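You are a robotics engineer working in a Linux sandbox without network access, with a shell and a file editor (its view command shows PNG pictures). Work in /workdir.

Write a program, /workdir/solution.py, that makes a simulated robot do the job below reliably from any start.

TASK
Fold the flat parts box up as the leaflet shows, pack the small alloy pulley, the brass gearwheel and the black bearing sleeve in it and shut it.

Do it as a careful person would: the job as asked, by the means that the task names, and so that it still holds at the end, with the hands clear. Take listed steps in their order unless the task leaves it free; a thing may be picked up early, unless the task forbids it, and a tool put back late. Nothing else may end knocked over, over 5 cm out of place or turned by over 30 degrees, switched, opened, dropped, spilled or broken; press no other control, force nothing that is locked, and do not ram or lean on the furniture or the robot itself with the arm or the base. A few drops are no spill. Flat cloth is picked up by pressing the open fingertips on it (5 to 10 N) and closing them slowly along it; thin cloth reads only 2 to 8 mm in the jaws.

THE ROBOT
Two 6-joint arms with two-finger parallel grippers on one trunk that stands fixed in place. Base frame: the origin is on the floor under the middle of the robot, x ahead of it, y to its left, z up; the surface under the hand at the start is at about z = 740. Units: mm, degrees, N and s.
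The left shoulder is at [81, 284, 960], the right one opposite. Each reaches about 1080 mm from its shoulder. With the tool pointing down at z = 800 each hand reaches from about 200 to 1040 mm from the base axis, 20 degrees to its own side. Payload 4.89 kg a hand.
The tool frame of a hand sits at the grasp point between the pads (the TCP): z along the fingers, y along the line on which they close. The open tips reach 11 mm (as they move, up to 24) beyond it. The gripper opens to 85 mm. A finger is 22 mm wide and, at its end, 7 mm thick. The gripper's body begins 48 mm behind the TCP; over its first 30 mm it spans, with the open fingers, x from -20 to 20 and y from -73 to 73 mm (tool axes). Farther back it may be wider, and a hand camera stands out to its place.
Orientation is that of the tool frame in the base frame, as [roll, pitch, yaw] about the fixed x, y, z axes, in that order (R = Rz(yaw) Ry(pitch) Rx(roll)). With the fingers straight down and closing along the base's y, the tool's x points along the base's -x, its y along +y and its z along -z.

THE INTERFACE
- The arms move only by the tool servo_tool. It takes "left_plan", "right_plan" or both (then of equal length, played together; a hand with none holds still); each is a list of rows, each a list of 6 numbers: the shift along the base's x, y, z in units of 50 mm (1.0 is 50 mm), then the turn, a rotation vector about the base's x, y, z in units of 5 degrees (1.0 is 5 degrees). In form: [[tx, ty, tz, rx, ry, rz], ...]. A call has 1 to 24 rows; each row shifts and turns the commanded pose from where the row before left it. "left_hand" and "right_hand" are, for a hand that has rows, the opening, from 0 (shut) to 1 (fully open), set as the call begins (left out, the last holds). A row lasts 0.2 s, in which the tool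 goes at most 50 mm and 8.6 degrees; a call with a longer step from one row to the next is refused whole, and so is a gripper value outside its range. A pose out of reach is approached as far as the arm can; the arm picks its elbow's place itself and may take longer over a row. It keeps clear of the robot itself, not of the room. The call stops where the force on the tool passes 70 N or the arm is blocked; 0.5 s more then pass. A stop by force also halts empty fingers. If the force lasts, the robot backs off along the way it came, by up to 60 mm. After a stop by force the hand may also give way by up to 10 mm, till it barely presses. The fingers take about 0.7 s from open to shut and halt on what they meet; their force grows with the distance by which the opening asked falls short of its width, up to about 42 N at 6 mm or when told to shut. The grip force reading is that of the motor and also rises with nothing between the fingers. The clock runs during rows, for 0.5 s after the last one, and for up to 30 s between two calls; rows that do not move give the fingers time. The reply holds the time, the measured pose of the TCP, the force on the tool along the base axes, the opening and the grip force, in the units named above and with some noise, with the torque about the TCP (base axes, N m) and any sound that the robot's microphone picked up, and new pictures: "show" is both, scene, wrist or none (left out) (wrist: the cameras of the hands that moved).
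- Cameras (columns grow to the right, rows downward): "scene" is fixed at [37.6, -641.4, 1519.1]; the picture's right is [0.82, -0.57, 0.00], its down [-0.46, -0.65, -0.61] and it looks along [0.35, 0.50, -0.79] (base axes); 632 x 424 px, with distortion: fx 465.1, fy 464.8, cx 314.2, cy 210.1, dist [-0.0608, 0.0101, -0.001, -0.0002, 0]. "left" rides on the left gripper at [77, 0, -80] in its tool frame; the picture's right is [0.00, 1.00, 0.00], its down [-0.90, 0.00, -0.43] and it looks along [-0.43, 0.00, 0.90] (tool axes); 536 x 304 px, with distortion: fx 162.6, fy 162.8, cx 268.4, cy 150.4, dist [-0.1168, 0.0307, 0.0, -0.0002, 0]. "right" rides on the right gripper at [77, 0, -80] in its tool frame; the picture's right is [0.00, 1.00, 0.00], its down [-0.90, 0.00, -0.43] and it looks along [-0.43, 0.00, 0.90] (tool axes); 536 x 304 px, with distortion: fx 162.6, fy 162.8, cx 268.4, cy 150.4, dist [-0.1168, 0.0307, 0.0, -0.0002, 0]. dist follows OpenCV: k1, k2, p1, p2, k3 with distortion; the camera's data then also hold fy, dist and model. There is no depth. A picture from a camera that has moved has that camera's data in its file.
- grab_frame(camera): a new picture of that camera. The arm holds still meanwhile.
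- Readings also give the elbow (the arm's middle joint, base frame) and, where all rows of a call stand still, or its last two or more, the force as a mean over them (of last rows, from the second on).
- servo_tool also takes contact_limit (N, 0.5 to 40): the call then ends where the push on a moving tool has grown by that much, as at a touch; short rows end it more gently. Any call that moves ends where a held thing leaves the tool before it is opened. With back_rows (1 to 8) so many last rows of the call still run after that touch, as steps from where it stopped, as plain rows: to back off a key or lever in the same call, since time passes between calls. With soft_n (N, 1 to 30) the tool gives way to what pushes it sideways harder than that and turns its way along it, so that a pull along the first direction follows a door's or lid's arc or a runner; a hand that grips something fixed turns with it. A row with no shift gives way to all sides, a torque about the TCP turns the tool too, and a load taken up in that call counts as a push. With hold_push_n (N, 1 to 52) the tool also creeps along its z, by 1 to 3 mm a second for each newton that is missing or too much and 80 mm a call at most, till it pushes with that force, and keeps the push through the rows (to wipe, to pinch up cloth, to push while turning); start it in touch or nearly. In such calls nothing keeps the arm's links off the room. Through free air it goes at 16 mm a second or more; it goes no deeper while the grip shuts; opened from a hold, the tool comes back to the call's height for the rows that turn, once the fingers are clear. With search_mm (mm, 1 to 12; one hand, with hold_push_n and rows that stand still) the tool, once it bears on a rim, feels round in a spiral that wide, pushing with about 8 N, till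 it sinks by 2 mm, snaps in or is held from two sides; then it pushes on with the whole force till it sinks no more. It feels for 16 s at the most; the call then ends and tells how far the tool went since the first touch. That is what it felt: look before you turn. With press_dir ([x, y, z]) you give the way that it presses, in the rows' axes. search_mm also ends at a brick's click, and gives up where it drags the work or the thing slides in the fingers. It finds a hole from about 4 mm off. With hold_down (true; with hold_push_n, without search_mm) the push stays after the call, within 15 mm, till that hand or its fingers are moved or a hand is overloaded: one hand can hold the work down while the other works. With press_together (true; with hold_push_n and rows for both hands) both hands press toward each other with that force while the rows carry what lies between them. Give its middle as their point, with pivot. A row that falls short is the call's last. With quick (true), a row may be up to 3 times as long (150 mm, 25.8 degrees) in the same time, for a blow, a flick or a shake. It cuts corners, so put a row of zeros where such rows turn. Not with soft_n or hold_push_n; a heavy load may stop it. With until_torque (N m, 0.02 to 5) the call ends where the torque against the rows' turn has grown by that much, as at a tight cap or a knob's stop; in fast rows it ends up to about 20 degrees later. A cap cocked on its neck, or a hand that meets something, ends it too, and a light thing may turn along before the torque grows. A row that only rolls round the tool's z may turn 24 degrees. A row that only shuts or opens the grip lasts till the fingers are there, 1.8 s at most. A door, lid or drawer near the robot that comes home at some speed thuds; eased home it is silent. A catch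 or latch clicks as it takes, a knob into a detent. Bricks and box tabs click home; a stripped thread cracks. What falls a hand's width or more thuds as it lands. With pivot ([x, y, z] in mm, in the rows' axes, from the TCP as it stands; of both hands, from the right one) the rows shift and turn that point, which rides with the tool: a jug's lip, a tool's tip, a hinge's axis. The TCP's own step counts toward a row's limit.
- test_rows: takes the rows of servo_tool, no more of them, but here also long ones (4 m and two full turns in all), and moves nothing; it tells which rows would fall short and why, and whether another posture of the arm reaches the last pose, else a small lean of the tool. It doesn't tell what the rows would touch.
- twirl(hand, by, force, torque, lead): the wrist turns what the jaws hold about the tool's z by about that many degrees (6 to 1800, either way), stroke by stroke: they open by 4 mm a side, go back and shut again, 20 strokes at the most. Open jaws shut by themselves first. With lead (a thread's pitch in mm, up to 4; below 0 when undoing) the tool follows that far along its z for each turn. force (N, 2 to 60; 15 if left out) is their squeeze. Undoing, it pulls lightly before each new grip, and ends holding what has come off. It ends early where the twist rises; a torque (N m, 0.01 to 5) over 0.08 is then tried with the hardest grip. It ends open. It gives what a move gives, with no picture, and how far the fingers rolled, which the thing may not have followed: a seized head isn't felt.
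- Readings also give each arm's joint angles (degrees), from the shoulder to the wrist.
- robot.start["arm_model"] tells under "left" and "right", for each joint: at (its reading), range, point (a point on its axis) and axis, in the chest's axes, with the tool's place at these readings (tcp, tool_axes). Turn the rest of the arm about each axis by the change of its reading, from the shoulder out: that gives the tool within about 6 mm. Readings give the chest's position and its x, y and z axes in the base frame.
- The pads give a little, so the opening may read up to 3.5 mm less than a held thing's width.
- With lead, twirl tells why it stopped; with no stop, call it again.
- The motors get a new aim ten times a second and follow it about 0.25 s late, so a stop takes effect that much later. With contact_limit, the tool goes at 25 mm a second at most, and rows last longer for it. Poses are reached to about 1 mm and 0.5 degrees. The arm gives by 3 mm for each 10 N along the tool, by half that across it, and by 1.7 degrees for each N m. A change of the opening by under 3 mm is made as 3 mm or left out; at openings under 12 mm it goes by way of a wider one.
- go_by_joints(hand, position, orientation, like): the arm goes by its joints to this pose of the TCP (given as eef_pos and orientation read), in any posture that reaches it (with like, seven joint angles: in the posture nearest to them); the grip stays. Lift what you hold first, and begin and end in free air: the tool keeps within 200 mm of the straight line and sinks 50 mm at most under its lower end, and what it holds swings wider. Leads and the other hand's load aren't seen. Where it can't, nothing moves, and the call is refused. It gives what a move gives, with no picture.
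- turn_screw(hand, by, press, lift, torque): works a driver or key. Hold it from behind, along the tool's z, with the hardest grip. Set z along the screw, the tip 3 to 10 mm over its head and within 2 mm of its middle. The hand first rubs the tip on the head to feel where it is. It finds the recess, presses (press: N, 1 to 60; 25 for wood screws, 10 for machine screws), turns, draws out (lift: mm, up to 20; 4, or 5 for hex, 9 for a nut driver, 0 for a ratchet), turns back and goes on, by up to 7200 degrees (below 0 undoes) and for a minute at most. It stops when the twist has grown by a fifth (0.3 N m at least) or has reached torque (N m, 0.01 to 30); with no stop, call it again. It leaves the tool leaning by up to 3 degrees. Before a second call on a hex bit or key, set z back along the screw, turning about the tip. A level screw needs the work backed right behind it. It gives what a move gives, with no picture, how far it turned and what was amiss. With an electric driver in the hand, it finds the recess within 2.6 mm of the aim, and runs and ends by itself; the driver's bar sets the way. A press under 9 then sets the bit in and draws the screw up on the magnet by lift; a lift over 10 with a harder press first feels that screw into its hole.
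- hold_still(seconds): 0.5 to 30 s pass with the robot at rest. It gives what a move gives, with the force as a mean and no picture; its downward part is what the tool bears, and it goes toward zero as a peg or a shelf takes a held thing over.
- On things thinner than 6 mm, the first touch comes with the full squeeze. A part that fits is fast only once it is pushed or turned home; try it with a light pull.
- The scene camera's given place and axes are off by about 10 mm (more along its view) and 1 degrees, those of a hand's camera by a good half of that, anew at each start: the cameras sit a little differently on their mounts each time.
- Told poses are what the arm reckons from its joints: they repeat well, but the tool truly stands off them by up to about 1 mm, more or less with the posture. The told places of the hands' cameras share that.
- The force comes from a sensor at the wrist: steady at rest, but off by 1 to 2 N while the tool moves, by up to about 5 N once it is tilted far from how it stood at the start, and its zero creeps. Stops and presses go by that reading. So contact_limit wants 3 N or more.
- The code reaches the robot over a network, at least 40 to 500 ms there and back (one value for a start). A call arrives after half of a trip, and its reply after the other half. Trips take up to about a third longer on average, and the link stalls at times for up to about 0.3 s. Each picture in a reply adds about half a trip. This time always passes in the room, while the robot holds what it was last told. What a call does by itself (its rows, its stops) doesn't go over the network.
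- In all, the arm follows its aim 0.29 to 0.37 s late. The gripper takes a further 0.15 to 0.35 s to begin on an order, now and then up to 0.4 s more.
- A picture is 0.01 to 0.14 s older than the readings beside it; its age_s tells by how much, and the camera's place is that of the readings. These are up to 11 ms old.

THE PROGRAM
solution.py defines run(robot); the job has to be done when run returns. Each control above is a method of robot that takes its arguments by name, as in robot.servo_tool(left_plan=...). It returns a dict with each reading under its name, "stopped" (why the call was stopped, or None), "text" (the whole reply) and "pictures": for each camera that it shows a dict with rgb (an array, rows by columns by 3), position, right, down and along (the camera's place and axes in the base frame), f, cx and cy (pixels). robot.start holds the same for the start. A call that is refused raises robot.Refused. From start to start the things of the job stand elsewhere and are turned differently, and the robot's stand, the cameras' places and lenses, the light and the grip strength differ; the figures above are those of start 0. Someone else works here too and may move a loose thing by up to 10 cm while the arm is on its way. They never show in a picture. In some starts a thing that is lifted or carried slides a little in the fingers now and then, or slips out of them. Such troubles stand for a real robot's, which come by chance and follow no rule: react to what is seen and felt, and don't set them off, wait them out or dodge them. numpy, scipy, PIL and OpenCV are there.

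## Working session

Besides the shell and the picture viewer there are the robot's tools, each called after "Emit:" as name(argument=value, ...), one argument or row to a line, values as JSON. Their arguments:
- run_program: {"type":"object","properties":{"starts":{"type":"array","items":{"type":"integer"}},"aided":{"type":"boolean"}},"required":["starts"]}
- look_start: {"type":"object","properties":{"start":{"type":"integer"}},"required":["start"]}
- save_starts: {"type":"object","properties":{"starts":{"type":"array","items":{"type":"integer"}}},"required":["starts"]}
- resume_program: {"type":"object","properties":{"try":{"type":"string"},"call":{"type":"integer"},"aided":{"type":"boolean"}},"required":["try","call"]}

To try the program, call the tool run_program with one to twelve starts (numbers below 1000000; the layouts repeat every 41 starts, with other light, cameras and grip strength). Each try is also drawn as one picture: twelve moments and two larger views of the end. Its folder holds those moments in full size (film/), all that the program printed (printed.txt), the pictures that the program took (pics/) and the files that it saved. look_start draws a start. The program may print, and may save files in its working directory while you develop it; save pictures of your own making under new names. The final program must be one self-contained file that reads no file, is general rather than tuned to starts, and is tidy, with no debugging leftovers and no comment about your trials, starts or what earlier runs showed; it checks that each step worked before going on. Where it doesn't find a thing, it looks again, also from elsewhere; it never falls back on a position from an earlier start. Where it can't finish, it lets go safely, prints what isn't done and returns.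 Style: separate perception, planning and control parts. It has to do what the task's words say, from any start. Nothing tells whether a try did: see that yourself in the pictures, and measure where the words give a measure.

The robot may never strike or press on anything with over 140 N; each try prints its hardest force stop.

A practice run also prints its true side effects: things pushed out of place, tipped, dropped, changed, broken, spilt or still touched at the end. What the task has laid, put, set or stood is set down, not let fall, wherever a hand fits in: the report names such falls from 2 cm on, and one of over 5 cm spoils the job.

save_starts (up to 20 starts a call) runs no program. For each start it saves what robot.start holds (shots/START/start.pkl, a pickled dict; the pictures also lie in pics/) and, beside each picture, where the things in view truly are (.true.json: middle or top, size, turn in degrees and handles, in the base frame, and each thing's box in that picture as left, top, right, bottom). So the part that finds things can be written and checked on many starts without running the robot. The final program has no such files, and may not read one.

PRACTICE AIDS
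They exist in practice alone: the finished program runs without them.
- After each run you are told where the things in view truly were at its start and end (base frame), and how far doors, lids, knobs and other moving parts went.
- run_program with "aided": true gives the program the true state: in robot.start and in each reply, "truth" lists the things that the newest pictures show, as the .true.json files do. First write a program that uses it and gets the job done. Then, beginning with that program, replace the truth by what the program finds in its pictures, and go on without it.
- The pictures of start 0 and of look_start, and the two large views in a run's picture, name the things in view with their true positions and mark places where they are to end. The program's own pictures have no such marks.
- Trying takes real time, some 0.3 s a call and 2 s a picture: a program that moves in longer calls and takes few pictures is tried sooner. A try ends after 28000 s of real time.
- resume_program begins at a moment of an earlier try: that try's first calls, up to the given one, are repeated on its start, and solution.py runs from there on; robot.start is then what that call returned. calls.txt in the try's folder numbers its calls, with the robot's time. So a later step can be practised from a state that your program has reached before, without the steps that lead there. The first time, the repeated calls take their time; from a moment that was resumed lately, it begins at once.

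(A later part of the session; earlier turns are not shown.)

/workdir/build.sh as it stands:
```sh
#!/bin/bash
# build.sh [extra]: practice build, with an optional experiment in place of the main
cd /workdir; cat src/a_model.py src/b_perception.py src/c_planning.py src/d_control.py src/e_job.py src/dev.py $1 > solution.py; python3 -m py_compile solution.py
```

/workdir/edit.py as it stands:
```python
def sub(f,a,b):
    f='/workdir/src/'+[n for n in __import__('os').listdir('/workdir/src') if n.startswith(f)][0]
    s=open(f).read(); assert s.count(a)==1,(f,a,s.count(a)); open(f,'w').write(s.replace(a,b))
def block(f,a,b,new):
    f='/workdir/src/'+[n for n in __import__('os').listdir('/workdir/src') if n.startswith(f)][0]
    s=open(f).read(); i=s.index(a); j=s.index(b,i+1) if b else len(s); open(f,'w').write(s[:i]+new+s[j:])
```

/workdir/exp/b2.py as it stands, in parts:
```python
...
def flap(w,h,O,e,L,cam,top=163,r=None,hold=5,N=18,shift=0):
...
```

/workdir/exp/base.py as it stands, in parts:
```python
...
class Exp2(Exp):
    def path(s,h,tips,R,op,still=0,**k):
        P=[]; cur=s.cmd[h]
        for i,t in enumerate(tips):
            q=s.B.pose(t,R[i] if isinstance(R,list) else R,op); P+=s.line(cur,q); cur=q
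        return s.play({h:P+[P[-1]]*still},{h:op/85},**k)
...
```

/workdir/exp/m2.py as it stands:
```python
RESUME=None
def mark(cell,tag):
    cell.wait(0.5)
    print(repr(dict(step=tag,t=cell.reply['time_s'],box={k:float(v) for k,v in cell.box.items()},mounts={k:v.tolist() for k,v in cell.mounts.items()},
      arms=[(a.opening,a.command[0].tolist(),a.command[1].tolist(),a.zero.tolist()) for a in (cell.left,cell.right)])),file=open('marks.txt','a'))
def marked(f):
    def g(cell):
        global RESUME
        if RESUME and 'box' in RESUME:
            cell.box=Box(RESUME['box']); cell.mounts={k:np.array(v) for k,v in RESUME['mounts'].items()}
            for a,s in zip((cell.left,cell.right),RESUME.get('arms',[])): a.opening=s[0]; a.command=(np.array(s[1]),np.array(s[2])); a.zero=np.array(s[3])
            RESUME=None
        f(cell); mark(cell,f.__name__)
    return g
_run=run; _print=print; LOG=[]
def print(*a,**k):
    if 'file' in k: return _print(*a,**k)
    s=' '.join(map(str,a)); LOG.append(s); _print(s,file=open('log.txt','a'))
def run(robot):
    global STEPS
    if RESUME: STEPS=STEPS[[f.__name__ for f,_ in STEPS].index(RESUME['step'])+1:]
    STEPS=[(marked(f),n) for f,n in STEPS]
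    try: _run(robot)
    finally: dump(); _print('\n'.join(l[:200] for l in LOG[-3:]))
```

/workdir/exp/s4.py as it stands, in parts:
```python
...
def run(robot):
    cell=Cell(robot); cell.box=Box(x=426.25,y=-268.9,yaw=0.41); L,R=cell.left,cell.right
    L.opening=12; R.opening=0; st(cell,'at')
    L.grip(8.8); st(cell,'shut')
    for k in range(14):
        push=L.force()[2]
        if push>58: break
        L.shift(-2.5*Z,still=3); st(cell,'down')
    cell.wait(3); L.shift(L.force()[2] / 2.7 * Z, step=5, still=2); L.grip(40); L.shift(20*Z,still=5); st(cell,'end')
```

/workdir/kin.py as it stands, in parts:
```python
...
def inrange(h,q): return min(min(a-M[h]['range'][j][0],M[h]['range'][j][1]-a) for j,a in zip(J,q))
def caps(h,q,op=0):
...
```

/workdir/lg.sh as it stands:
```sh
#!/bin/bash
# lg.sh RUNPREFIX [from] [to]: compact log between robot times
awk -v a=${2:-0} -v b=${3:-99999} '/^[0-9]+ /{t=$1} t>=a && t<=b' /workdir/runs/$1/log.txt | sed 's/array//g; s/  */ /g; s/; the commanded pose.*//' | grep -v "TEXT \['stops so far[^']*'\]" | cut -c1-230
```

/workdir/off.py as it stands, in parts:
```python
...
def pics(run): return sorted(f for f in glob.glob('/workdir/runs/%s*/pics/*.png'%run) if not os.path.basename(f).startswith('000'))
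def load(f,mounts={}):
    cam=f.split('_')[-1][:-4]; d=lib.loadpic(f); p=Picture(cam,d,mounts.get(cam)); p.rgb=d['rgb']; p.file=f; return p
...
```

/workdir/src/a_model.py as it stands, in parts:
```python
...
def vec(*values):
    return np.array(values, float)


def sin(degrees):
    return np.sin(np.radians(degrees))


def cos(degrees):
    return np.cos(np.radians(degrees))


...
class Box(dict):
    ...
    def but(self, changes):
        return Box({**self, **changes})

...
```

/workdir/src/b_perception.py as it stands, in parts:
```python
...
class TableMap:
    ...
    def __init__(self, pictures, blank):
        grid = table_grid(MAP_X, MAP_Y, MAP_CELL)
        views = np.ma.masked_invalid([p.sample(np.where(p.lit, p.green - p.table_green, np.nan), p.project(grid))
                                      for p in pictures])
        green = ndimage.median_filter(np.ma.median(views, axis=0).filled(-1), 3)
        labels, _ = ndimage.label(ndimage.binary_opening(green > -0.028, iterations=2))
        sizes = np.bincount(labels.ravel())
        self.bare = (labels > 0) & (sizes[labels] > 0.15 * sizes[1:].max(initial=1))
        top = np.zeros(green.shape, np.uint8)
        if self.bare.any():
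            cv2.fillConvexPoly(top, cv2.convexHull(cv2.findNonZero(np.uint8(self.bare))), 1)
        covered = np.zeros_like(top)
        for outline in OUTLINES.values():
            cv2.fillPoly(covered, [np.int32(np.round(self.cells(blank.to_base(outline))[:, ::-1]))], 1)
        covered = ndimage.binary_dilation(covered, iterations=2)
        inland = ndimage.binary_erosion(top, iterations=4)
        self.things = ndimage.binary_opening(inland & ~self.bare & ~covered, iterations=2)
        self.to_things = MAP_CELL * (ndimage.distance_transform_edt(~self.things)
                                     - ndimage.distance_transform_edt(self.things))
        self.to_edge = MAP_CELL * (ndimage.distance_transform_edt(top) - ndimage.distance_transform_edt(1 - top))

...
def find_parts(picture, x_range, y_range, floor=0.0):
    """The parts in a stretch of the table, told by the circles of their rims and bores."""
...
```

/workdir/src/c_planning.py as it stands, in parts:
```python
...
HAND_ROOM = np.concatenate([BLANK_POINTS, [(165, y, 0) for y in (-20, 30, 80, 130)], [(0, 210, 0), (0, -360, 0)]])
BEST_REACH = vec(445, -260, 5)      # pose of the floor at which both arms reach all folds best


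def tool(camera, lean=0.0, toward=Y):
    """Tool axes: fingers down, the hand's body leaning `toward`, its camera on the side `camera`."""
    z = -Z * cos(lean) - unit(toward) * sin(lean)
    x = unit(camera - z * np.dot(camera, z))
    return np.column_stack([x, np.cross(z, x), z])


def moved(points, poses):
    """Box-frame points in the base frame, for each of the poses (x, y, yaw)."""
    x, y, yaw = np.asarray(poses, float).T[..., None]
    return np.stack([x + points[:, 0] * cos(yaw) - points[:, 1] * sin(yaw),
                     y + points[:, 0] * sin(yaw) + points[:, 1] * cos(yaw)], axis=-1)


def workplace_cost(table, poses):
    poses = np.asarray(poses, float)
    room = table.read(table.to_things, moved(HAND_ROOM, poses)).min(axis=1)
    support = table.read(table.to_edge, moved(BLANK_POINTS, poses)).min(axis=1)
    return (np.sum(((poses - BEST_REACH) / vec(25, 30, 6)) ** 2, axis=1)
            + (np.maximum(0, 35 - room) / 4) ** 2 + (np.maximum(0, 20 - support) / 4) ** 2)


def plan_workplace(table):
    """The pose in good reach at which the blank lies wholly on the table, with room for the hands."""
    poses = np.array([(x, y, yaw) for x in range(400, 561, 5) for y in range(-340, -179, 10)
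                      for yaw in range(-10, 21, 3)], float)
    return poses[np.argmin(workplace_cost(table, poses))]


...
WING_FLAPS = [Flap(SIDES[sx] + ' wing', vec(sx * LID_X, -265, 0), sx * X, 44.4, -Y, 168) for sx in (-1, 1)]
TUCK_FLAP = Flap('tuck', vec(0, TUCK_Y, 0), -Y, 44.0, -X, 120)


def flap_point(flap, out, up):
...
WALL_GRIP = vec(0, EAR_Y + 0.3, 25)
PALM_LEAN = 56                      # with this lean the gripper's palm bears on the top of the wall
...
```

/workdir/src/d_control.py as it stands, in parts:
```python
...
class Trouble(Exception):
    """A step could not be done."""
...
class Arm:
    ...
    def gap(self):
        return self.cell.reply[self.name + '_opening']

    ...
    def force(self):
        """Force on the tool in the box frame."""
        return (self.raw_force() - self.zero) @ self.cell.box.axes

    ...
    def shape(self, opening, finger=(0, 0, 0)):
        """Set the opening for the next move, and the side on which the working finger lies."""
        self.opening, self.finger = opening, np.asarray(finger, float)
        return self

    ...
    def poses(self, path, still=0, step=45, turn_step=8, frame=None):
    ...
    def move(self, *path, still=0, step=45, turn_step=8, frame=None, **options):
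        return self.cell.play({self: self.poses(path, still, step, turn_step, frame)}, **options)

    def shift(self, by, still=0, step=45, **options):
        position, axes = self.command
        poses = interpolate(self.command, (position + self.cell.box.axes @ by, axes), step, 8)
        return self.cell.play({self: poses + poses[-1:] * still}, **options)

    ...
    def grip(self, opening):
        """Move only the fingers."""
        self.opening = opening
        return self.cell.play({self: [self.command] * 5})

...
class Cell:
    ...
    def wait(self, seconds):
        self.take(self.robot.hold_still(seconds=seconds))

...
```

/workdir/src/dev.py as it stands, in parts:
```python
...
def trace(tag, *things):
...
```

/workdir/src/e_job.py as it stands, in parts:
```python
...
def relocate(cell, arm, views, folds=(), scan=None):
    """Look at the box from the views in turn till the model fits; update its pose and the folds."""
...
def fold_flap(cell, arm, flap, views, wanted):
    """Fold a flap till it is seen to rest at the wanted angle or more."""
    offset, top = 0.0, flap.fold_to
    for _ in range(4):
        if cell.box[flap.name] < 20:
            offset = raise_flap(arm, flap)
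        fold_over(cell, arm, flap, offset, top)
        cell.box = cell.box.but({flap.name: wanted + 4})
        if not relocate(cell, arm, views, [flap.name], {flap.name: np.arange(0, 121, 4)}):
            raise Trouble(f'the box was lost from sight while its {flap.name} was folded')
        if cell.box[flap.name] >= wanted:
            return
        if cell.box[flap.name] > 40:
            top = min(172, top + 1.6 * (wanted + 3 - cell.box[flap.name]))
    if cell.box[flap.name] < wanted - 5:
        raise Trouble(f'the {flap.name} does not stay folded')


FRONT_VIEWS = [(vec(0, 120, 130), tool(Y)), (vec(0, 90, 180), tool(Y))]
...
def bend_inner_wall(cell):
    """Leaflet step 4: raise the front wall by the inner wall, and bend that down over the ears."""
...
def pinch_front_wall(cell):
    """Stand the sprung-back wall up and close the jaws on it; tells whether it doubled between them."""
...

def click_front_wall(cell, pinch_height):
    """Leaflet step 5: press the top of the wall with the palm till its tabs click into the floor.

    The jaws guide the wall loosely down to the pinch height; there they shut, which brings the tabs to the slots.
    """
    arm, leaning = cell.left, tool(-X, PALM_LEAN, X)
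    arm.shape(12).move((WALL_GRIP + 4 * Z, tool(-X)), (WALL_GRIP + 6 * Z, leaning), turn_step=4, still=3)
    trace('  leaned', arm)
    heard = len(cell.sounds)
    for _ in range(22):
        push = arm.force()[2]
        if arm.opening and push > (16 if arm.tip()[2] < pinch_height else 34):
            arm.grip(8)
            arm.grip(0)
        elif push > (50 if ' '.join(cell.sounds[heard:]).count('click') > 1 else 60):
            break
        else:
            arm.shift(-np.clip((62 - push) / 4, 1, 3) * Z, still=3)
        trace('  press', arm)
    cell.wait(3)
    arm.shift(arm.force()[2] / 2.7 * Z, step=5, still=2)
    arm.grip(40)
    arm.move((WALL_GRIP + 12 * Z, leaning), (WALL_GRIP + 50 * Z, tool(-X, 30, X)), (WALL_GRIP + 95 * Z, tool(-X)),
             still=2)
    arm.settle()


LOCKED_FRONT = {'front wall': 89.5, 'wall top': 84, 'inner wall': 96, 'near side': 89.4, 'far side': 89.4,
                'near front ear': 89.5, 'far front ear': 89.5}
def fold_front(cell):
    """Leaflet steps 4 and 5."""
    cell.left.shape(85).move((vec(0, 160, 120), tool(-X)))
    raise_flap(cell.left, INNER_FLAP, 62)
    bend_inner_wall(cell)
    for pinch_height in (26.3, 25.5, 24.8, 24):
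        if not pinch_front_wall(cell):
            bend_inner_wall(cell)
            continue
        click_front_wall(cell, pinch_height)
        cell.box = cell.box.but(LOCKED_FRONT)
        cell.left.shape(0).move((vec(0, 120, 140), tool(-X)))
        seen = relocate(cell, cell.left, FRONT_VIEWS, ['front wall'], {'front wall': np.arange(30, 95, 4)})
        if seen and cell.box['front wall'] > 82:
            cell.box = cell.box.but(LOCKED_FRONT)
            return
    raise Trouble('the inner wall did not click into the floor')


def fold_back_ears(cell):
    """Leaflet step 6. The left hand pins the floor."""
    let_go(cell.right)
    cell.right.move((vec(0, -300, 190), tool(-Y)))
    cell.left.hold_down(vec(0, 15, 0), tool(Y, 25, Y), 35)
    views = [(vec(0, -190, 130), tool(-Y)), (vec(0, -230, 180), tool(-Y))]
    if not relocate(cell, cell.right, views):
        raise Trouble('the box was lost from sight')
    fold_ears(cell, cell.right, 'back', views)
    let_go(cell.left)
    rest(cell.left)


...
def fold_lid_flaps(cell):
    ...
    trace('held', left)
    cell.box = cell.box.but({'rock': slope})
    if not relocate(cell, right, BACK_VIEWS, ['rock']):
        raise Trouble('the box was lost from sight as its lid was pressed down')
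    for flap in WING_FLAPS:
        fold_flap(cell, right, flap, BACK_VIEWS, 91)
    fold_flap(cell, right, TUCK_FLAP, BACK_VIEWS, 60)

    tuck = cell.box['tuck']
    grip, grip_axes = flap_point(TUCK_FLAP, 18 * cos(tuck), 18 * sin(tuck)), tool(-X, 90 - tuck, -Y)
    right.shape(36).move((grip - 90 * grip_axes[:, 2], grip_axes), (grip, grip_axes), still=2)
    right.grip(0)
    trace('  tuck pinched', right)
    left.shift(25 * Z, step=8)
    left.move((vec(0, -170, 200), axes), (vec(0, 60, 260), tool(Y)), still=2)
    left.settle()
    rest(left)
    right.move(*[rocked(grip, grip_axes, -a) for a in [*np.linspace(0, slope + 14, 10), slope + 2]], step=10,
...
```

```bash
cd /workdir && nproc && cat > scan.py <<'EOF'
"""scan.py RUN t0: least joint-range / self margins of the logged job for other work poses"""
import sys,glob,pickle,numpy as np,kin,itertools
from multiprocessing import Pool
from scipy.spatial.transform import Rotation as Rot
P=pickle.load(open(glob.glob('/workdir/runs/%s*'%sys.argv[1])[0]+'/poses.pkl','rb')); t0=float(sys.argv[2])
P=[p for p in P if p[0]>t0]
# keep distinct poses per hand
S={'left':[],'right':[]}
for t,b,arms in P:
    for h,((p,R),op) in zip(S,arms):
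        if np.linalg.norm(p[:2]-b[:2])<520 and p[2]<985 and p[1]<60:
            if not S[h] or np.linalg.norm(S[h][-1][2]-p)>14 or np.abs(S[h][-1][3]-R).max()>0.12: S[h].append((t,b,p,R,op))
def f(g):
    out={}
    for h in S:
        q=None
        for t,b,p,R,op in S[h]:
            T=Rot.from_euler('z',g[2]-b[2],degrees=True).as_matrix()
            p2=np.array([g[0],g[1],740])+T@(p-[b[0],b[1],740]); qq,ok=kin.ik(h,p2,T@R,q); q=qq if ok else q
            v={h[0]+'r':kin.inrange(h,qq) if ok else -99}
            if h=='right' and ok: C=kin.caps(h,qq,op); v['rs']=kin.gap({'w1':C['w1']},{'base':C['base']})[0]-40
            for n,x in v.items(): out[n]=min(out.get(n,(999,0)),(x,t))
    return '%s: '%(g,)+' '.join('%s %.0f@%.0f'%(n,*x) for n,x in out.items())
if __name__=='__main__':
    print({h:len(S[h]) for h in S})
    with Pool(4) as pool: print('\n'.join(pool.map(f,eval(sys.argv[3]))))
EOF
time python3 scan.py 053_start1 100 "list(itertools.product((410,425,440),(-240,-280,-320),(0,8)))+list(itertools.product((480,500),(-220,-260,-300),(-6,4)))"; ./lg.sh 053_start1 | grep -E "held|pinch|tipped|over|lid 50|tuck in|gripped" | awk '{printf "%s %s %s; ", $1,$2,$3}'
```

```text
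2
{'left': 500, 'right': 296}
(410, -240, 0): lr 32@789 rr 1@443 rs -26@443
(410, -240, 8): lr 28@789 rr 7@443 rs 19@443
(410, -280, 0): lr 25@311 rr 3@443 rs -8@443
(410, -280, 8): lr 34@789 rr 10@443 rs 36@443
(410, -320, 0): lr -99@311 rr 7@443 rs 15@443
(410, -320, 8): lr 11@423 rr 11@461 rs 57@443
(425, -240, 0): lr 33@311 rr 3@461 rs -11@461
(425, -240, 8): lr 30@789 rr 9@443 rs 34@443
(425, -280, 0): lr 17@311 rr 5@443 rs 7@443
(425, -280, 8): lr 32@423 rr 12@443 rs 50@443
(425, -320, 0): lr -99@311 rr 9@443 rs 29@443
(425, -320, 8): lr -99@418 rr 13@461 rs 71@443
(440, -240, 0): lr 27@311 rr 5@461 rs 2@461
(440, -240, 8): lr 32@789 rr 12@443 rs 50@443
(440, -280, 0): lr 2@311 rr 8@443 rs 22@443
(440, -280, 8): lr 29@423 rr 14@443 rs 65@443
(440, -320, 0): lr -99@311 rr 11@443 rs 42@443
(440, -320, 8): lr -99@418 rr 15@461 rs 84@443
(480, -220, -6): lr -99@311 rr 3@461 rs -8@461
(480, -220, 4): lr 27@311 rr 12@461 rs 56@461
(480, -260, -6): lr -99@277 rr 6@461 rs 11@461
(480, -260, 4): lr 5@311 rr 15@461 rs 74@461
(480, -300, -6): lr -99@277 rr 9@461 rs 34@461
(480, -300, 4): lr -99@311 rr 18@443 rs 91@443
(500, -220, -6): lr -99@311 rr 6@461 rs 11@461
(500, -220, 4): lr 16@311 rr 15@461 rs 75@461
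(500, -260, -6): lr -99@277 rr 9@461 rs 29@461
(500, -260, 4): lr -99@311 rr 18@461 rs 92@461
(500, -300, -6): lr -99@277 rr 12@461 rs 51@461
(500, -300, 4): lr -99@277 rr 21@443 rs 111@443
109 held r; 138 over l; 174 over l; TEXT ['stopped in; TEXT ['stopped in; TEXT ['stopped in; 386 pinch r; 391 tipped r; 438 held l; 465 over r; 499 over r; 535 over r; 554 tuck pinched; 599 gripped l; 629 gripped l; 667 gripped l; 700 gripped l; 726 gripped l; 756 gripped l; 789 lid 50; 798 tuck in; 
real	0m13.377s
user	0m25.301s
sys	0m0.065s
```

```bash
cd /workdir && ./lg.sh 060_start22 | grep -E "held|pinch|tipped|over|lid 50|tuck in|gripped|leaned|heard" | awk '{printf "%s %s %s; ", $1,$2,$3}'; python3 scan.py 060_start22 130 "list(itertools.product((410,425,440),(-280,-300,-320),(0,8)))+list(itertools.product((480,500),(-220,-260,-300),(-4,4,12)))" | python3 -c "
import sys,numpy as np,re
for l in sys.stdin:
    m=re.match(r'(\(.*\)):(.*)',l)
    if not m: continue
    x,y,a=eval(m[1]); c,s=np.cos(np.radians(a)),np.sin(np.radians(a))
    d=lambda p,q:np.hypot(x+c*p[0]-s*p[1]-81,y+s*p[0]+c*p[1]-q)
    print(m[0],' R1 %.0f R2 %.0f R3 %.0f'%(d((-111,-265),-284),d((220,83),284),d((0,-100),284)))
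"
```

```text
119 held r; 150 over l; 187 over l; TEXT ['stopped in; TEXT ['stopped in; 304 leaned l; TEXT ['heard: click,; 417 pinch r; 422 tipped r; 470 held l; 499 over r; 536 over r; 574 over r; 595 tuck pinched; (410, -280, 0): lr 36@602 rr 3@475 rs -8@475  R1 340 R2 730 R3 741
(410, -280, 8): lr 34@602 rr 10@475 rs 36@475  R1 375 R2 700 R3 746
(410, -300, 0): lr 27@602 rr 5@475 rs 3@475  R1 356 R2 743 R3 759
(410, -300, 8): lr 24@602 rr 11@475 rs 46@475  R1 390 R2 713 R3 764
(410, -320, 0): lr 14@602 rr 7@475 rs 15@475  R1 372 R2 757 R3 777
(410, -320, 8): lr 8@602 rr 11@494 rs 57@475  R1 405 R2 727 R3 782
(425, -280, 0): lr 33@602 rr 5@475 rs 7@475  R1 350 R2 741 R3 748
(425, -280, 8): lr 31@602 rr 12@475 rs 50@475  R1 385 R2 712 R3 753
(425, -300, 0): lr 23@602 rr 7@475 rs 17@475  R1 365 R2 754 R3 766
(425, -300, 8): lr 20@602 rr 13@475 rs 60@475  R1 400 R2 724 R3 771
(425, -320, 0): lr 6@602 rr 9@475 rs 29@475  R1 381 R2 768 R3 784
(425, -320, 8): lr -99@450 rr 13@494 rs 71@475  R1 415 R2 738 R3 789
(440, -280, 0): lr 29@298 rr 8@475 rs 22@475  R1 360 R2 753 R3 755
(440, -280, 8): lr 27@602 rr 14@475 rs 65@475  R1 396 R2 723 R3 761
(440, -300, 0): lr 19@602 rr 9@475 rs 32@475  R1 375 R2 766 R3 772
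(440, -300, 8): lr 15@602 rr 15@475 rs 74@475  R1 410 R2 736 R3 778
(440, -320, 0): lr -99@450 rr 11@475 rs 42@475  R1 390 R2 779 R3 790
(440, -320, 8): lr -99@450 rr 15@494 rs 84@475  R1 425 R2 749 R3 796
(480, -220, -4): lr 26@298 rr 5@494 rs 3@494  R1 331 R2 762 R3 720
(480, -220, 4): lr 41@298 rr 12@494 rs 54@494  R1 371 R2 735 R3 728
(480, -220, 12): lr 40@279 rr 20@494 rs 105@494  R1 409 R2 706 R3 734
(480, -260, -4): lr -99@298 rr 8@494 rs 22@494  R1 356 R2 785 R3 754
(480, -260, 4): lr 28@602 rr 15@494 rs 73@494  R1 395 R2 758 R3 761
(480, -260, 12): lr 26@602 rr 22@475 rs 118@475  R1 431 R2 728 R3 767
(480, -300, -4): lr -99@298 rr 11@494 rs 45@494  R1 384 R2 810 R3 788
(480, -300, 4): lr -99@450 rr 18@475 rs 91@475  R1 421 R2 782 R3 795
(480, -300, 12): lr -99@450 rr 21@494 rs 133@475  R1 456 R2 752 R3 801
(500, -220, -4): lr 15@298 rr 8@494 rs 22@494  R1 348 R2 778 R3 731
(500, -220, 4): lr 34@298 rr 15@494 rs 73@494  R1 387 R2 752 R3 739
(500, -220, 12): lr 37@602 rr 23@494 rs 124@494  R1 426 R2 723 R3 745
(500, -260, -4): lr -99@298 rr 10@494 rs 40@494  R1 372 R2 801 R3 764
(500, -260, 4): lr 21@298 rr 18@494 rs 91@494  R1 410 R2 774 R3 772
(500, -260, 12): lr 19@602 rr 25@475 rs 138@475  R1 448 R2 745 R3 778
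(500, -300, -4): lr -99@298 rr 13@494 rs 62@494  R1 398 R2 826 R3 798
(500, -300, 4): lr -99@298 rr 21@475 rs 111@475  R1 436 R2 798 R3 806
(500, -300, 12): lr -99@444 rr 23@494 rs 152@475  R1 472 R2 768 R3 811
```

```bash
cd /workdir && cat off.py; ls runs/060_start32/pics | head -20; cat > /tmp/e1.py <<'EOF'
from edit import *
sub('c_',"""def workplace_cost(table, poses):
    poses = np.asarray(poses, float)
""","""def reach_cost(poses):
    \"\"\"Grows where a wrist would come too near its shoulder, or too far from it, at some fold.\"\"\"
    wrists = moved(np.array([place for place, _, _ in WRIST_LIMITS]), poses)
    shoulders, spans = (np.array([limit[k] for limit in WRIST_LIMITS]) for k in (1, 2))
    distances = np.linalg.norm(wrists - shoulders, axis=2)
    return np.sum(((distances - np.clip(distances, *spans.T)) / 4) ** 2, axis=1)


def workplace_cost(table, poses):
    poses = np.asarray(poses, float)
""")
sub('c_',"""    return (np.sum(((poses - BEST_REACH) / vec(25, 30, 6)) ** 2, axis=1)
""","""    return (np.sum(((poses - BEST_REACH) / vec(25, 30, 6)) ** 2, axis=1) + reach_cost(poses)
""")
sub('c_',"""both arms reach all folds best
""","""both arms reach all folds best
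# Box-frame places of a wrist at the near wing, the wall top and the lid; its shoulder; the distances it can keep.
WRIST_LIMITS = [((-111, -265), (81, -284), (368, 770)), ((220, 83), (81, 284), (368, 770)),
                ((0, -100), (81, 284), (368, 770))]
""")
sub('c_',"for x in range(400, 561, 5) for y in range(-340, -179, 10)\n                      for yaw in range(-10, 21, 3)]","for x in range(390, 541, 5) for y in range(-320, -179, 10)\n                      for yaw in range(-8, 19, 2)]")
block('e_',"def click_front_wall","    cell.wait(3)\n    arm.shift(arm.force()",'''def click_front_wall(cell, pinch):
    """Leaflet step 5: press the top of the wall with the palm till its tabs click into the floor.

    A light pinch keeps the tabs over their slots and still lets the pads slide down the wall.
    """
    arm, leaning = cell.left, tool(-X, PALM_LEAN, X)
    arm.shape(12).move((WALL_GRIP + 4 * Z, tool(-X)), (WALL_GRIP + 6 * Z, leaning), turn_step=4, still=3)
    trace('  leaned', arm)
    heard = len(cell.sounds)
    for _ in range(24):
        push = arm.force()[2]
        if push > 14 and arm.opening != pinch:
            arm.grip(pinch)
        elif push > (50 if ' '.join(cell.sounds[heard:]).count('click') > 1 else 60):
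            break
        else:
            arm.shift(-np.clip((62 - push) / 4, 1, 3) * Z, still=3)
        trace('  press', arm)
''')
block('e_',"    for pinch_height in (26.3","def fold_back_ears",'''    pinned = cell.box
    for pinch in (8.8, 8, 7, 8.8):
        cell.box = pinned
        if not pinch_front_wall(cell):
            bend_inner_wall(cell)
            continue
        click_front_wall(cell, pinch)
        cell.box = pinned.but(LOCKED_FRONT)
        cell.left.shape(0).move((vec(0, 120, 140), tool(-X)))
        seen = relocate(cell, cell.left, FRONT_VIEWS, ['front wall'], {'front wall': np.arange(30, 95, 4)})
        if seen and cell.box['front wall'] > 82:
            cell.box = cell.box.but(LOCKED_FRONT)
            return
    raise Trouble('the inner wall did not click into the floor')


''')
sub('e_',"""    tuck = cell.box['tuck']
    grip,""","""    tuck = cell.box['tuck'] = min(cell.box['tuck'], SPRUNG_TUCK)
    grip,""")
sub('c_',"""-X, 120)
""","""-X, 120)
SPRUNG_TUCK = 66.0      # folded that far, the tuck springs back to this at most; the lid then hides its outline
""")
EOF
python3 /tmp/e1.py; ./build.sh exp/m2.py
```

```text
import lib, time, sys, glob, os
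exec(''.join(open('/workdir/src/%s.py'%n).read() for n in ('a_model','b_perception','c_planning')))
np.set_printoptions(precision=1, suppress=True, linewidth=220)
def pics(run): return sorted(f for f in glob.glob('/workdir/runs/%s*/pics/*.png'%run) if not os.path.basename(f).startswith('000'))
def load(f,mounts={}):
    cam=f.split('_')[-1][:-4]; d=lib.loadpic(f); p=Picture(cam,d,mounts.get(cam)); p.rgb=d['rgb']; p.file=f; return p
def overlay(p,box,k=2,edges=True):
    im=cv2.resize(p.rgb,None,fx=k,fy=k,interpolation=cv2.INTER_CUBIC); pl=box.placements()
    for n,(R,t) in pl.items():
        cv2.polylines(im,[np.int32(((p.project((OUTLINES[n]+CARD/2*Z)@R.T+t)+0.5)*k-0.5)*8)],True,(0,0,255),1,cv2.LINE_AA,3)
    if edges:
        for u in match_edges(p,box,3).pixels: cv2.circle(im,tuple(np.int32((u+0.5)*k-0.5)),1,(255,0,0),-1)
    return im
000_left.json
000_left.png
000_right.json
000_right.png
000_scene.json
000_scene.png
003_right.json
003_right.png
006_right.json
006_right.png
008_right.json
008_right.png
011_right.json
011_right.png
014_left.json
014_left.png
017_left.json
017_left.png
019_left.json
019_left.png
```

```bash
cd /workdir && python3 - <<'EOF'
from edit import *
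sub('e_',"{flap.name: np.arange(0, 121, 4)}","{flap.name: np.arange(0, wanted + 12, 4)}")
EOF
cat > /tmp/t.py <<'EOF'
import sys; sys.path.insert(0,'/workdir')
from off import *
for r in ('060_start32','060_start19','060_start6','060_start39','053_start20'):
    F=pics(r)[:7]; m=eval(open('/workdir/runs/%s/marks.txt'%r).readline())['mounts'] if os.path.exists('/workdir/runs/%s/marks.txt'%r) else {}
    m={k:np.array(v) for k,v in m.items()}
    print(r)
    for f in F:
        p=load(f,m); t=time.time(); S=find_parts(p,(200,800),(-250,400)); print('  ',os.path.basename(f),'%.1fs'%(time.time()-t),[(s.part.name[:5],tuple(np.int32(s.place[:2]).tolist()),round(s.score,2)) for s in S])
EOF
python3 /tmp/t.py
```

```text
060_start32
   003_right.png 0.5s [('small', (324, 81), 0.74), ('brass', (494, 200), 0.58)]
   006_right.png 0.4s []
   008_right.png 0.4s []
   011_right.png 0.4s []
   014_left.png 0.4s [('small', (324, 80), 0.75), ('brass', (495, 201), 0.84), ('black', (440, 102), 0.63)]
   017_left.png 0.4s [('small', (326, 78), 0.66), ('black', (440, 101), 0.77)]
   019_left.png 0.4s []
060_start19
   003_right.png 0.4s [('small', (413, 182), 0.75), ('brass', (315, 165), 0.43), ('black', (315, 95), 0.42)]
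   006_right.png 0.4s []
   008_right.png 0.4s []
   011_right.png 0.4s []
   014_left.png 0.4s [('small', (413, 183), 0.93), ('brass', (315, 170), 0.75)]
   017_left.png 0.4s [('black', (603, 0), 0.61)]
   020_left.png 0.4s []
060_start6
   003_right.png 0.4s [('black', (488, 122), 0.62)]
   006_right.png 0.4s []
   008_right.png 0.4s []
   011_right.png 0.4s []
   015_left.png 0.4s [('black', (491, 122), 0.69)]
   017_left.png 0.4s [('small', (659, 0), 0.74), ('brass', (636, 89), 0.87), ('black', (489, 120), 0.75)]
   020_left.png 0.4s []
060_start39
   003_right.png 0.4s [('small', (353, 77), 0.84), ('black', (441, 122), 0.43)]
   006_right.png 0.4s []
   008_right.png 0.4s []
   011_right.png 0.4s []
   015_left.png 0.4s [('small', (354, 75), 0.9), ('black', (446, 126), 0.73)]
   017_left.png 0.4s [('small', (354, 75), 0.85), ('brass', (633, 18), 0.87), ('black', (446, 125), 0.7)]
   020_left.png 0.4s []
053_start20
   003_right.png 0.5s [('small', (357, 42), 0.8), ('brass', (446, 122), 0.84), ('black', (566, 143), 0.66)]
   006_right.png 0.4s []
   008_right.png 0.4s []
   011_right.png 0.4s []
   015_left.png 0.4s [('small', (357, 42), 0.93), ('brass', (447, 123), 0.87), ('black', (567, 146), 0.62)]
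   017_left.png 0.4s [('small', (357, 42), 0.82), ('brass', (447, 123), 0.87)]
   020_left.png 0.4s []
```

```bash
cd /workdir && python3 - <<'EOF'
from edit import *
sub('b_',"""        self.things = ndimage.binary_opening(inland & ~self.bare & ~covered, iterations=2)
""","""        self.things = ndimage.binary_opening(inland & ~self.bare & ~covered, iterations=2)
        for seen in (seen for p in pictures for seen in find_parts(p, (200, 800), (-250, 400)) if seen.score > 0.55):
            self.things |= (np.linalg.norm((grid - seen.place)[..., :2], axis=2) < seen.part.radius) & ~covered
""")
EOF
./build.sh exp/m2.py
```

```text
(no output)
```

Emit:
run_program(
  starts=[38,39,6,32],
  aided=true,
)

```text
start 38: the program ran to its end; ended at 892 s after 405 calls; force stops 0; side effects: none; picture: runs/065_start38/film.png
truly, at the start (base frame, mm): flat parts box middle [371.0, -240.0, 741.0], turned 170.0 degrees; small alloy pulley middle [576.0, 106.0, 748.0], turned -147.0 degrees; flat parts box inside top [371.0, -241.0, 743.0], turned 170.0 degrees; brass gearwheel middle [335.0, 79.0, 748.0], turned 53.0 degrees; black bearing sleeve middle [426.0, 40.0, 748.0], turned 110.0 degrees; leaflet middle [750.0, -277.0, 873.0], turned -106.0 degrees; flat parts box left back ear middle [468.0, -371.0, 741.0], turned to 0.0 degrees (shut 90.0, open 0.0); flat parts box left side middle [487.0, -260.0, 741.0], turned to 0.0 degrees (shut 90.0, open 0.0); flat parts box left lid wing middle [439.0, -479.0, 741.0], turned to 0.0 degrees (shut 90.0, open 0.0); flat parts box left front ear middle [506.0, -149.0, 741.0], turned to -0.0 degrees (shut 90.0, open 0.0); flat parts box back wall middle [352.0, -351.0, 741.0], turned to -0.0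 degrees (shut 90.0, open 0.0); flat parts box lid middle [333.0, -458.0, 741.0], turned to 0.0 degrees (shut 90.0, open 0.0); flat parts box front wall middle [390.0, -128.0, 741.0], turned to -0.0 degrees (shut 90.0, open 0.0); flat parts box wall top middle [395.0, -98.0, 741.0], turned to -0.0 degrees (shut 90.0, open 0.0); flat parts box inner wall middle [400.0, -70.0, 741.0], turned to -0.0 degrees (shut 90.0, open 0.0); flat parts box lid flap middle [316.0, -560.0, 741.0], turned to 0.0 degrees (shut 90.0, open 0.0)
truly, at the end (base frame, mm): flat parts box middle [423.0, -281.0, 741.0], turned -176.0 degrees; small alloy pulley middle [462.0, -293.0, 751.0], turned -137.0 degrees; flat parts box inside top [423.0, -283.0, 743.0], turned -176.0 degrees; brass gearwheel middle [385.0, -299.0, 751.0], turned 53.0 degrees; black bearing sleeve middle [422.0, -252.0, 751.0], turned 19.0 degrees; flat parts box left back ear middle [491.0, -360.0, 768.0], turned to 89.5 degrees (shut 90.0, open 0.0); flat parts box back wall middle [429.0, -369.0, 768.0], turned to 87.8 degrees (shut 90.0, open 0.0); flat parts box right back ear middle [367.0, -368.0, 768.0], turned to 89.5 degrees (shut 90.0, open 0.0); flat parts box lid middle [424.0, -288.0, 792.0], turned to 94.1 degrees (shut 90.0, open 0.0); flat parts box left lid wing middle [508.0, -280.0, 771.0], turned to 95.5 degrees (shut 90.0, open 0.0); flat parts box left side middle [515.0, -275.0, 768.0], turned to 89.6 degrees (shut 90.0, open 0.0); flat parts box right lid wing middle [339.0, -291.0, 771.0], turned to 96.0 degrees (shut 90.0, open 0.0); leaflet middle [750.0, -277.0, 873.0], turned -106.0 degrees; flat parts box right side middle [332.0, -287.0, 768.0], turned to 89.6 degrees (shut 90.0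, open 0.0)
truly, parts that move: flat parts box left back ear turns from 90 (shut) to 0 (open) degrees: 0 at the start, -68 to 152.3 on the way, 89.5 at the end; flat parts box left side turns from 90 (shut) to 0 (open) degrees: 0 at the start, 0 to 157.8 on the way, 89.6 at the end; flat parts box left lid wing turns from 90 (shut) to 0 (open) degrees: 0 at the start, -0.1 to 163.6 on the way, 95.5 at the end; flat parts box left front ear turns from 90 (shut) to 0 (open) degrees: -0 at the start, -68.1 to 142.8 on the way, 89.6 at the end; flat parts box back wall turns from 90 (shut) to 0 (open) degrees: -0 at the start, -0 to 90.5 on the way, 87.8 at the end; flat parts box lid turns from 90 (shut) to 0 (open) degrees: 0 at the start, -1.2 to 94.1 on the way, 94.1 at the end; flat parts box front wall turns from 90 (shut) to 0 (open) degrees: -0 at the start, -0.1 to 90.6 on the way, 89.5 at the end; flat parts box wall top turns from 90 (shut) to 0 (open) degrees: -0 at the start, -0.4 to 90.6 on the way, 85.1 at the end
885 look x=423.0 y=-281.5 yaw=3.8 lid=82.8 agree 0.74 n 160 
      TRUE bw=88 fw=90 iw=94 lbe=90 llw=96 lid=94 lf=86 rbe=90 rlw=96 rs=90 wt=85 @423,-281,4
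Stopped: the lid does not stay shut. Not done: shutting the lid.

start 39: the program ran to its end; ended at 386 s after 179 calls; force stops 0; side effects: none; picture: runs/065_start39/film.png
truly, at the start (base frame, mm): flat parts box middle [403.0, -144.0, 741.0], turned -173.0 degrees; small alloy pulley middle [353.0, 77.0, 748.0], turned 168.0 degrees; flat parts box inside top [404.0, -146.0, 743.0], turned -173.0 degrees; brass gearwheel middle [635.0, 19.0, 748.0], turned -135.0 degrees; black bearing sleeve middle [446.0, 127.0, 748.0], turned -9.0 degrees; leaflet middle [728.0, -277.0, 873.0], turned -105.0 degrees; flat parts box left front ear middle [507.0, -18.0, 741.0], turned to -0.0 degrees (shut 90.0, open 0.0); flat parts box left lid wing middle [538.0, -354.0, 741.0], turned to 0.0 degrees (shut 90.0, open 0.0); flat parts box inner wall middle [382.0, 27.0, 741.0], turned to -0.0 degrees (shut 90.0, open 0.0); flat parts box wall top middle [386.0, -2.0, 741.0], turned to -0.0 degrees (shut 90.0, open 0.0); flat parts box left back ear middle [534.0, -242.0, 741.0], turned to 0.0 degrees (shut 90.0, open 0.0); flat parts box front wall middle [390.0, -32.0, 741.0], turned to -0.0 degrees (shut 90.0, open 0.0); flat parts box left side middle [521.0, -130.0, 741.0], turned to 0.0 degrees (shut 90.0, open 0.0); flat parts box lid middle [430.0, -364.0, 741.0], turned to 0.0 degrees (shut 90.0, open 0.0); flat parts box lid flap middle [443.0, -467.0, 741.0], turned to 0.0 degrees (shut 90.0, open 0.0); flat parts box back wall middle [417.0, -257.0, 741.0], turned to -0.0 degrees (shut 90.0, open 0.0)
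truly, at the end (base frame, mm): flat parts box middle [415.0, -285.0, 741.0], turned -176.0 degrees; small alloy pulley middle [353.0, 77.0, 748.0], turned 168.0 degrees; flat parts box inside top [415.0, -287.0, 743.0], turned -176.0 degrees; brass gearwheel middle [635.0, 19.0, 748.0], turned -135.0 degrees; black bearing sleeve middle [446.0, 127.0, 748.0], turned -9.0 degrees; flat parts box lid flap middle [438.0, -609.0, 742.0], turned to 0.0 degrees (shut 90.0, open 0.0); flat parts box left lid wing middle [539.0, -502.0, 742.0], turned to 0.0 degrees (shut 90.0, open 0.0); flat parts box lid middle [431.0, -506.0, 741.0], turned to -0.0 degrees (shut 90.0, open 0.0); flat parts box left back ear middle [532.0, -384.0, 768.0], turned to -35.6 degrees (shut 90.0, open 0.0); flat parts box right lid wing middle [324.0, -517.0, 742.0], turned to 0.1 degrees (shut 90.0, open 0.0); flat parts box back wall middle [423.0, -398.0, 741.0], turned to 0.0 degrees (shut 90.0, open 0.0); flat parts box right back ear middle [315.0, -400.0, 768.0], turned to -34.5 degrees (shut 90.0, open 0.0); flat parts box left side middle [507.0, -279.0, 768.0], turned to 89.3 degrees (shut 90.0, open 0.0); leaflet middle [728.0, -277.0, 873.0], turned -105.0 degrees; flat parts box right side middle [324.0, -292.0, 768.0], turned to 89.3 degrees (shut 90.0, open 0.0)
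truly, parts that move: flat parts box left front ear turns from 90 (shut) to 0 (open) degrees: -0 at the start, -68.2 to 143.8 on the way, 89.6 at the end; flat parts box left lid wing turns from 90 (shut) to 0 (open) degrees: 0 at the start, 0 to 0.1 on the way, 0 at the end; flat parts box inner wall turns from 90 (shut) to 0 (open) degrees: -0 at the start, -0 to 131.4 on the way, 96.3 at the end; flat parts box wall top turns from 90 (shut) to 0 (open) degrees: -0 at the start, -0.4 to 90.7 on the way, 82.9 at the end; flat parts box left back ear turns from 90 (shut) to 0 (open) degrees: 0 at the start, -68.1 to 0.1 on the way, -35.6 at the end; flat parts box front wall turns from 90 (shut) to 0 (open) degrees: -0 at the start, -0.1 to 90.5 on the way, 89.5 at the end; flat parts box left side turns from 90 (shut) to 0 (open) degrees: 0 at the start, 0 to 157.8 on the way, 89.3 at the end; flat parts box lid turns from 90 (shut) to 0 (open) degrees: 0 at the start, -0.3 to 0 on the way, -0 at the end
   TEXT ['stopped in row 1 (left hand): the held thing left the tool; the commanded pose is now the measured one']
Stopped: stopped in row 1 (left hand): the held thing left the tool; the commanded pose is now the measured one. Not done: folding and locking the front wall; folding the back ears in; folding the bac
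   TEXT ['stopped in row 3 (left hand): the held thing left the tool; the commanded pose is now the measured one']

start 6: the program ran to its end; ended at 1172 s after 565 calls; force stops 0; side effects: none; picture: runs/065_start6/film.png
truly, at the start (base frame, mm): flat parts box middle [569.0, -245.0, 741.0], turned 149.0 degrees; small alloy pulley middle [657.0, 0.0, 748.0], turned 169.0 degrees; flat parts box inside top [568.0, -246.0, 743.0], turned 149.0 degrees; brass gearwheel middle [635.0, 90.0, 748.0], turned -3.0 degrees; black bearing sleeve middle [489.0, 120.0, 748.0], turned 115.0 degrees; flat parts box left back ear middle [611.0, -402.0, 741.0], turned to 0.0 degrees (shut 90.0, open 0.0); flat parts box left side middle [670.0, -306.0, 741.0], turned to 0.0 degrees (shut 90.0, open 0.0); flat parts box left lid wing middle [544.0, -493.0, 741.0], turned to 0.0 degrees (shut 90.0, open 0.0); flat parts box back wall middle [510.0, -341.0, 741.0], turned to -0.0 degrees (shut 90.0, open 0.0); flat parts box left front ear middle [728.0, -210.0, 741.0], turned to -0.0 degrees (shut 90.0, open 0.0); flat parts box lid middle [453.0, -434.0, 741.0], turned to 0.0 degrees (shut 90.0, open 0.0); leaflet middle [860.0, -161.0, 873.0], turned -97.0 degrees; flat parts box front wall middle [628.0, -148.0, 741.0], turned to -0.0 degrees (shut 90.0, open 0.0); flat parts box wall top middle [643.0, -123.0, 741.0], turned to -0.0 degrees (shut 90.0, open 0.0); flat parts box lid flap middle [400.0, -522.0, 741.0], turned to 0.0 degrees (shut 90.0, open 0.0); flat parts box right back ear middle [409.0, -279.0, 741.0], turned to 0.0 degrees (shut 90.0, open 0.0)
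truly, at the end (base frame, mm): flat parts box middle [482.0, -260.0, 741.0], turned 180.0 degrees; small alloy pulley middle [519.0, -274.0, 751.0], turned 169.0 degrees; flat parts box inside top [482.0, -262.0, 743.0], turned 180.0 degrees; brass gearwheel middle [439.0, -274.0, 768.0], turned 0.0 degrees; black bearing sleeve middle [444.0, -274.0, 751.0], turned 113.0 degrees; flat parts box lid flap middle [481.0, -524.0, 884.0], turned to 63.3 degrees (shut 90.0, open 0.0); flat parts box left lid wing middle [565.0, -451.0, 836.0], turned to 96.8 degrees (shut 90.0, open 0.0); flat parts box lid middle [481.0, -459.0, 817.0], turned to -1.0 degrees (shut 90.0, open 0.0); flat parts box right lid wing middle [396.0, -450.0, 836.0], turned to 96.7 degrees (shut 90.0, open 0.0); flat parts box back wall middle [481.0, -369.0, 757.0], turned to 34.6 degrees (shut 90.0, open 0.0); flat parts box left back ear middle [544.0, -346.0, 768.0], turned to 86.4 degrees (shut 90.0, open 0.0); flat parts box right back ear middle [419.0, -346.0, 768.0], turned to 84.8 degrees (shut 90.0, open 0.0); flat parts box left side middle [574.0, -261.0, 768.0], turned to 89.2 degrees (shut 90.0, open 0.0); flat parts box right side middle [390.0, -260.0, 768.0], turned to 89.3 degrees (shut 90.0, open 0.0)
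truly, parts that move: flat parts box left back ear turns from 90 (shut) to 0 (open) degrees: 0 at the start, -68 to 153.3 on the way, 86.4 at the end; flat parts box left side turns from 90 (shut) to 0 (open) degrees: 0 at the start, 0 to 157.8 on the way, 89.2 at the end; flat parts box left lid wing turns from 90 (shut) to 0 (open) degrees: 0 at the start, 0 to 164.3 on the way, 96.8 at the end; flat parts box back wall turns from 90 (shut) to 0 (open) degrees: -0 at the start, -0 to 89.2 on the way, 34.6 at the end; flat parts box left front ear turns from 90 (shut) to 0 (open) degrees: -0 at the start, -68.1 to 143.9 on the way, 89.6 at the end; flat parts box lid turns from 90 (shut) to 0 (open) degrees: 0 at the start, -1.2 to 0.1 on the way, -1 at the end; flat parts box front wall turns from 90 (shut) to 0 (open) degrees: -0 at the start, -0.1 to 90.5 on the way, 89.5 at the end; flat parts box wall top turns from 90 (shut) to 0 (open) degrees: -0 at the start, -0.2 to 91.1 on the way, 85.7 at the end
      TRUE bw=35 fw=90 iw=94 lbe=86 lfe=90 llw=97 ls=89 lid=-1 lf=63 rbe=85 rfe=90 rlw=97 rs=89 wt=86 @482,-260,0
1165 parts ('small', array([ 520.5, -272.8]), 0.95) ('brass', array([ 438. , -278.8]), 0.83)
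Stopped: not all the parts could be found and packed. Not done: packing the pulley, the gearwheel and the sleeve; shutting the lid.

start 32: the program ran to its end; ended at 924 s after 422 calls; force stops 0; side effects: none; picture: runs/065_start32/film.png
truly, at the start (base frame, mm): flat parts box middle [358.0, -180.0, 741.0], turned 177.0 degrees; small alloy pulley middle [324.0, 80.0, 748.0], turned -139.0 degrees; flat parts box inside top [358.0, -182.0, 743.0], turned 177.0 degrees; brass gearwheel middle [497.0, 204.0, 748.0], turned 135.0 degrees; black bearing sleeve middle [440.0, 102.0, 748.0], turned -25.0 degrees; leaflet middle [706.0, -177.0, 873.0], turned -83.0 degrees; flat parts box left back ear middle [470.0, -299.0, 741.0], turned to 0.0 degrees (shut 90.0, open 0.0); flat parts box left side middle [476.0, -187.0, 741.0], turned to 0.0 degrees (shut 90.0, open 0.0); flat parts box left lid wing middle [454.0, -410.0, 741.0], turned to 0.0 degrees (shut 90.0, open 0.0); flat parts box back wall middle [352.0, -294.0, 741.0], turned to -0.0 degrees (shut 90.0, open 0.0); flat parts box left front ear middle [482.0, -74.0, 741.0], turned to -0.0 degrees (shut 90.0, open 0.0); flat parts box lid middle [347.0, -401.0, 741.0], turned to 0.0 degrees (shut 90.0, open 0.0); flat parts box front wall middle [364.0, -67.0, 741.0], turned to -0.0 degrees (shut 90.0, open 0.0); flat parts box wall top middle [366.0, -38.0, 741.0], turned to -0.0 degrees (shut 90.0, open 0.0); flat parts box lid flap middle [341.0, -505.0, 741.0], turned to 0.0 degrees (shut 90.0, open 0.0); flat parts box right back ear middle [234.0, -287.0, 741.0], turned to 0.0 degrees (shut 90.0, open 0.0)
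truly, at the end (base frame, mm): flat parts box middle [420.0, -259.0, 741.0], turned -173.0 degrees; small alloy pulley middle [386.0, -277.0, 751.0], turned -139.0 degrees; flat parts box inside top [421.0, -261.0, 743.0], turned -173.0 degrees; brass gearwheel middle [460.0, -269.0, 751.0], turned 135.0 degrees; black bearing sleeve middle [418.0, -225.0, 751.0], turned -115.0 degrees; flat parts box left back ear middle [492.0, -335.0, 768.0], turned to 89.5 degrees (shut 90.0, open 0.0); flat parts box back wall middle [431.0, -346.0, 768.0], turned to 87.8 degrees (shut 90.0, open 0.0); flat parts box right back ear middle [368.0, -349.0, 768.0], turned to 89.5 degrees (shut 90.0, open 0.0); flat parts box lid middle [421.0, -266.0, 792.0], turned to 94.2 degrees (shut 90.0, open 0.0); flat parts box left lid wing middle [505.0, -254.0, 771.0], turned to 96.1 degrees (shut 90.0, open 0.0); flat parts box left side middle [511.0, -249.0, 768.0], turned to 89.6 degrees (shut 90.0, open 0.0); flat parts box right lid wing middle [337.0, -273.0, 771.0], turned to 96.5 degrees (shut 90.0, open 0.0)
truly, parts that move: flat parts box left back ear turns from 90 (shut) to 0 (open) degrees: 0 at the start, -69.2 to 153.5 on the way, 89.5 at the end; flat parts box left side turns from 90 (shut) to 0 (open) degrees: 0 at the start, 0 to 158.1 on the way, 89.6 at the end; flat parts box left lid wing turns from 90 (shut) to 0 (open) degrees: 0 at the start, 0 to 164.6 on the way, 96.1 at the end; flat parts box back wall turns from 90 (shut) to 0 (open) degrees: -0 at the start, -0 to 90.5 on the way, 87.8 at the end; flat parts box left front ear turns from 90 (shut) to 0 (open) degrees: -0 at the start, -69.2 to 144.6 on the way, 89.6 at the end; flat parts box lid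 turns from 90 (shut) to 0 (open) degrees: 0 at the start, -1.2 to 94.2 on the way, 94.2 at the end; flat parts box front wall turns from 90 (shut) to 0 (open) degrees: -0 at the start, -0.1 to 90.5 on the way, 89.5 at the end; flat parts box wall top turns from 90 (shut) to 0 (open) degrees: -0 at the start, -0.4 to 90.3 on the way, 85.7 at the end
918 look x=421.0 y=-259.1 yaw=6.7 lid=83.7 agree 0.74 n 165 
      TRUE bw=88 fw=90 iw=94 lbe=90 llw=96 lid=94 lf=86 rbe=90 rlw=96 rs=90 wt=86 @420,-259,7
Stopped: the lid does not stay shut. Not done: shutting the lid.
```

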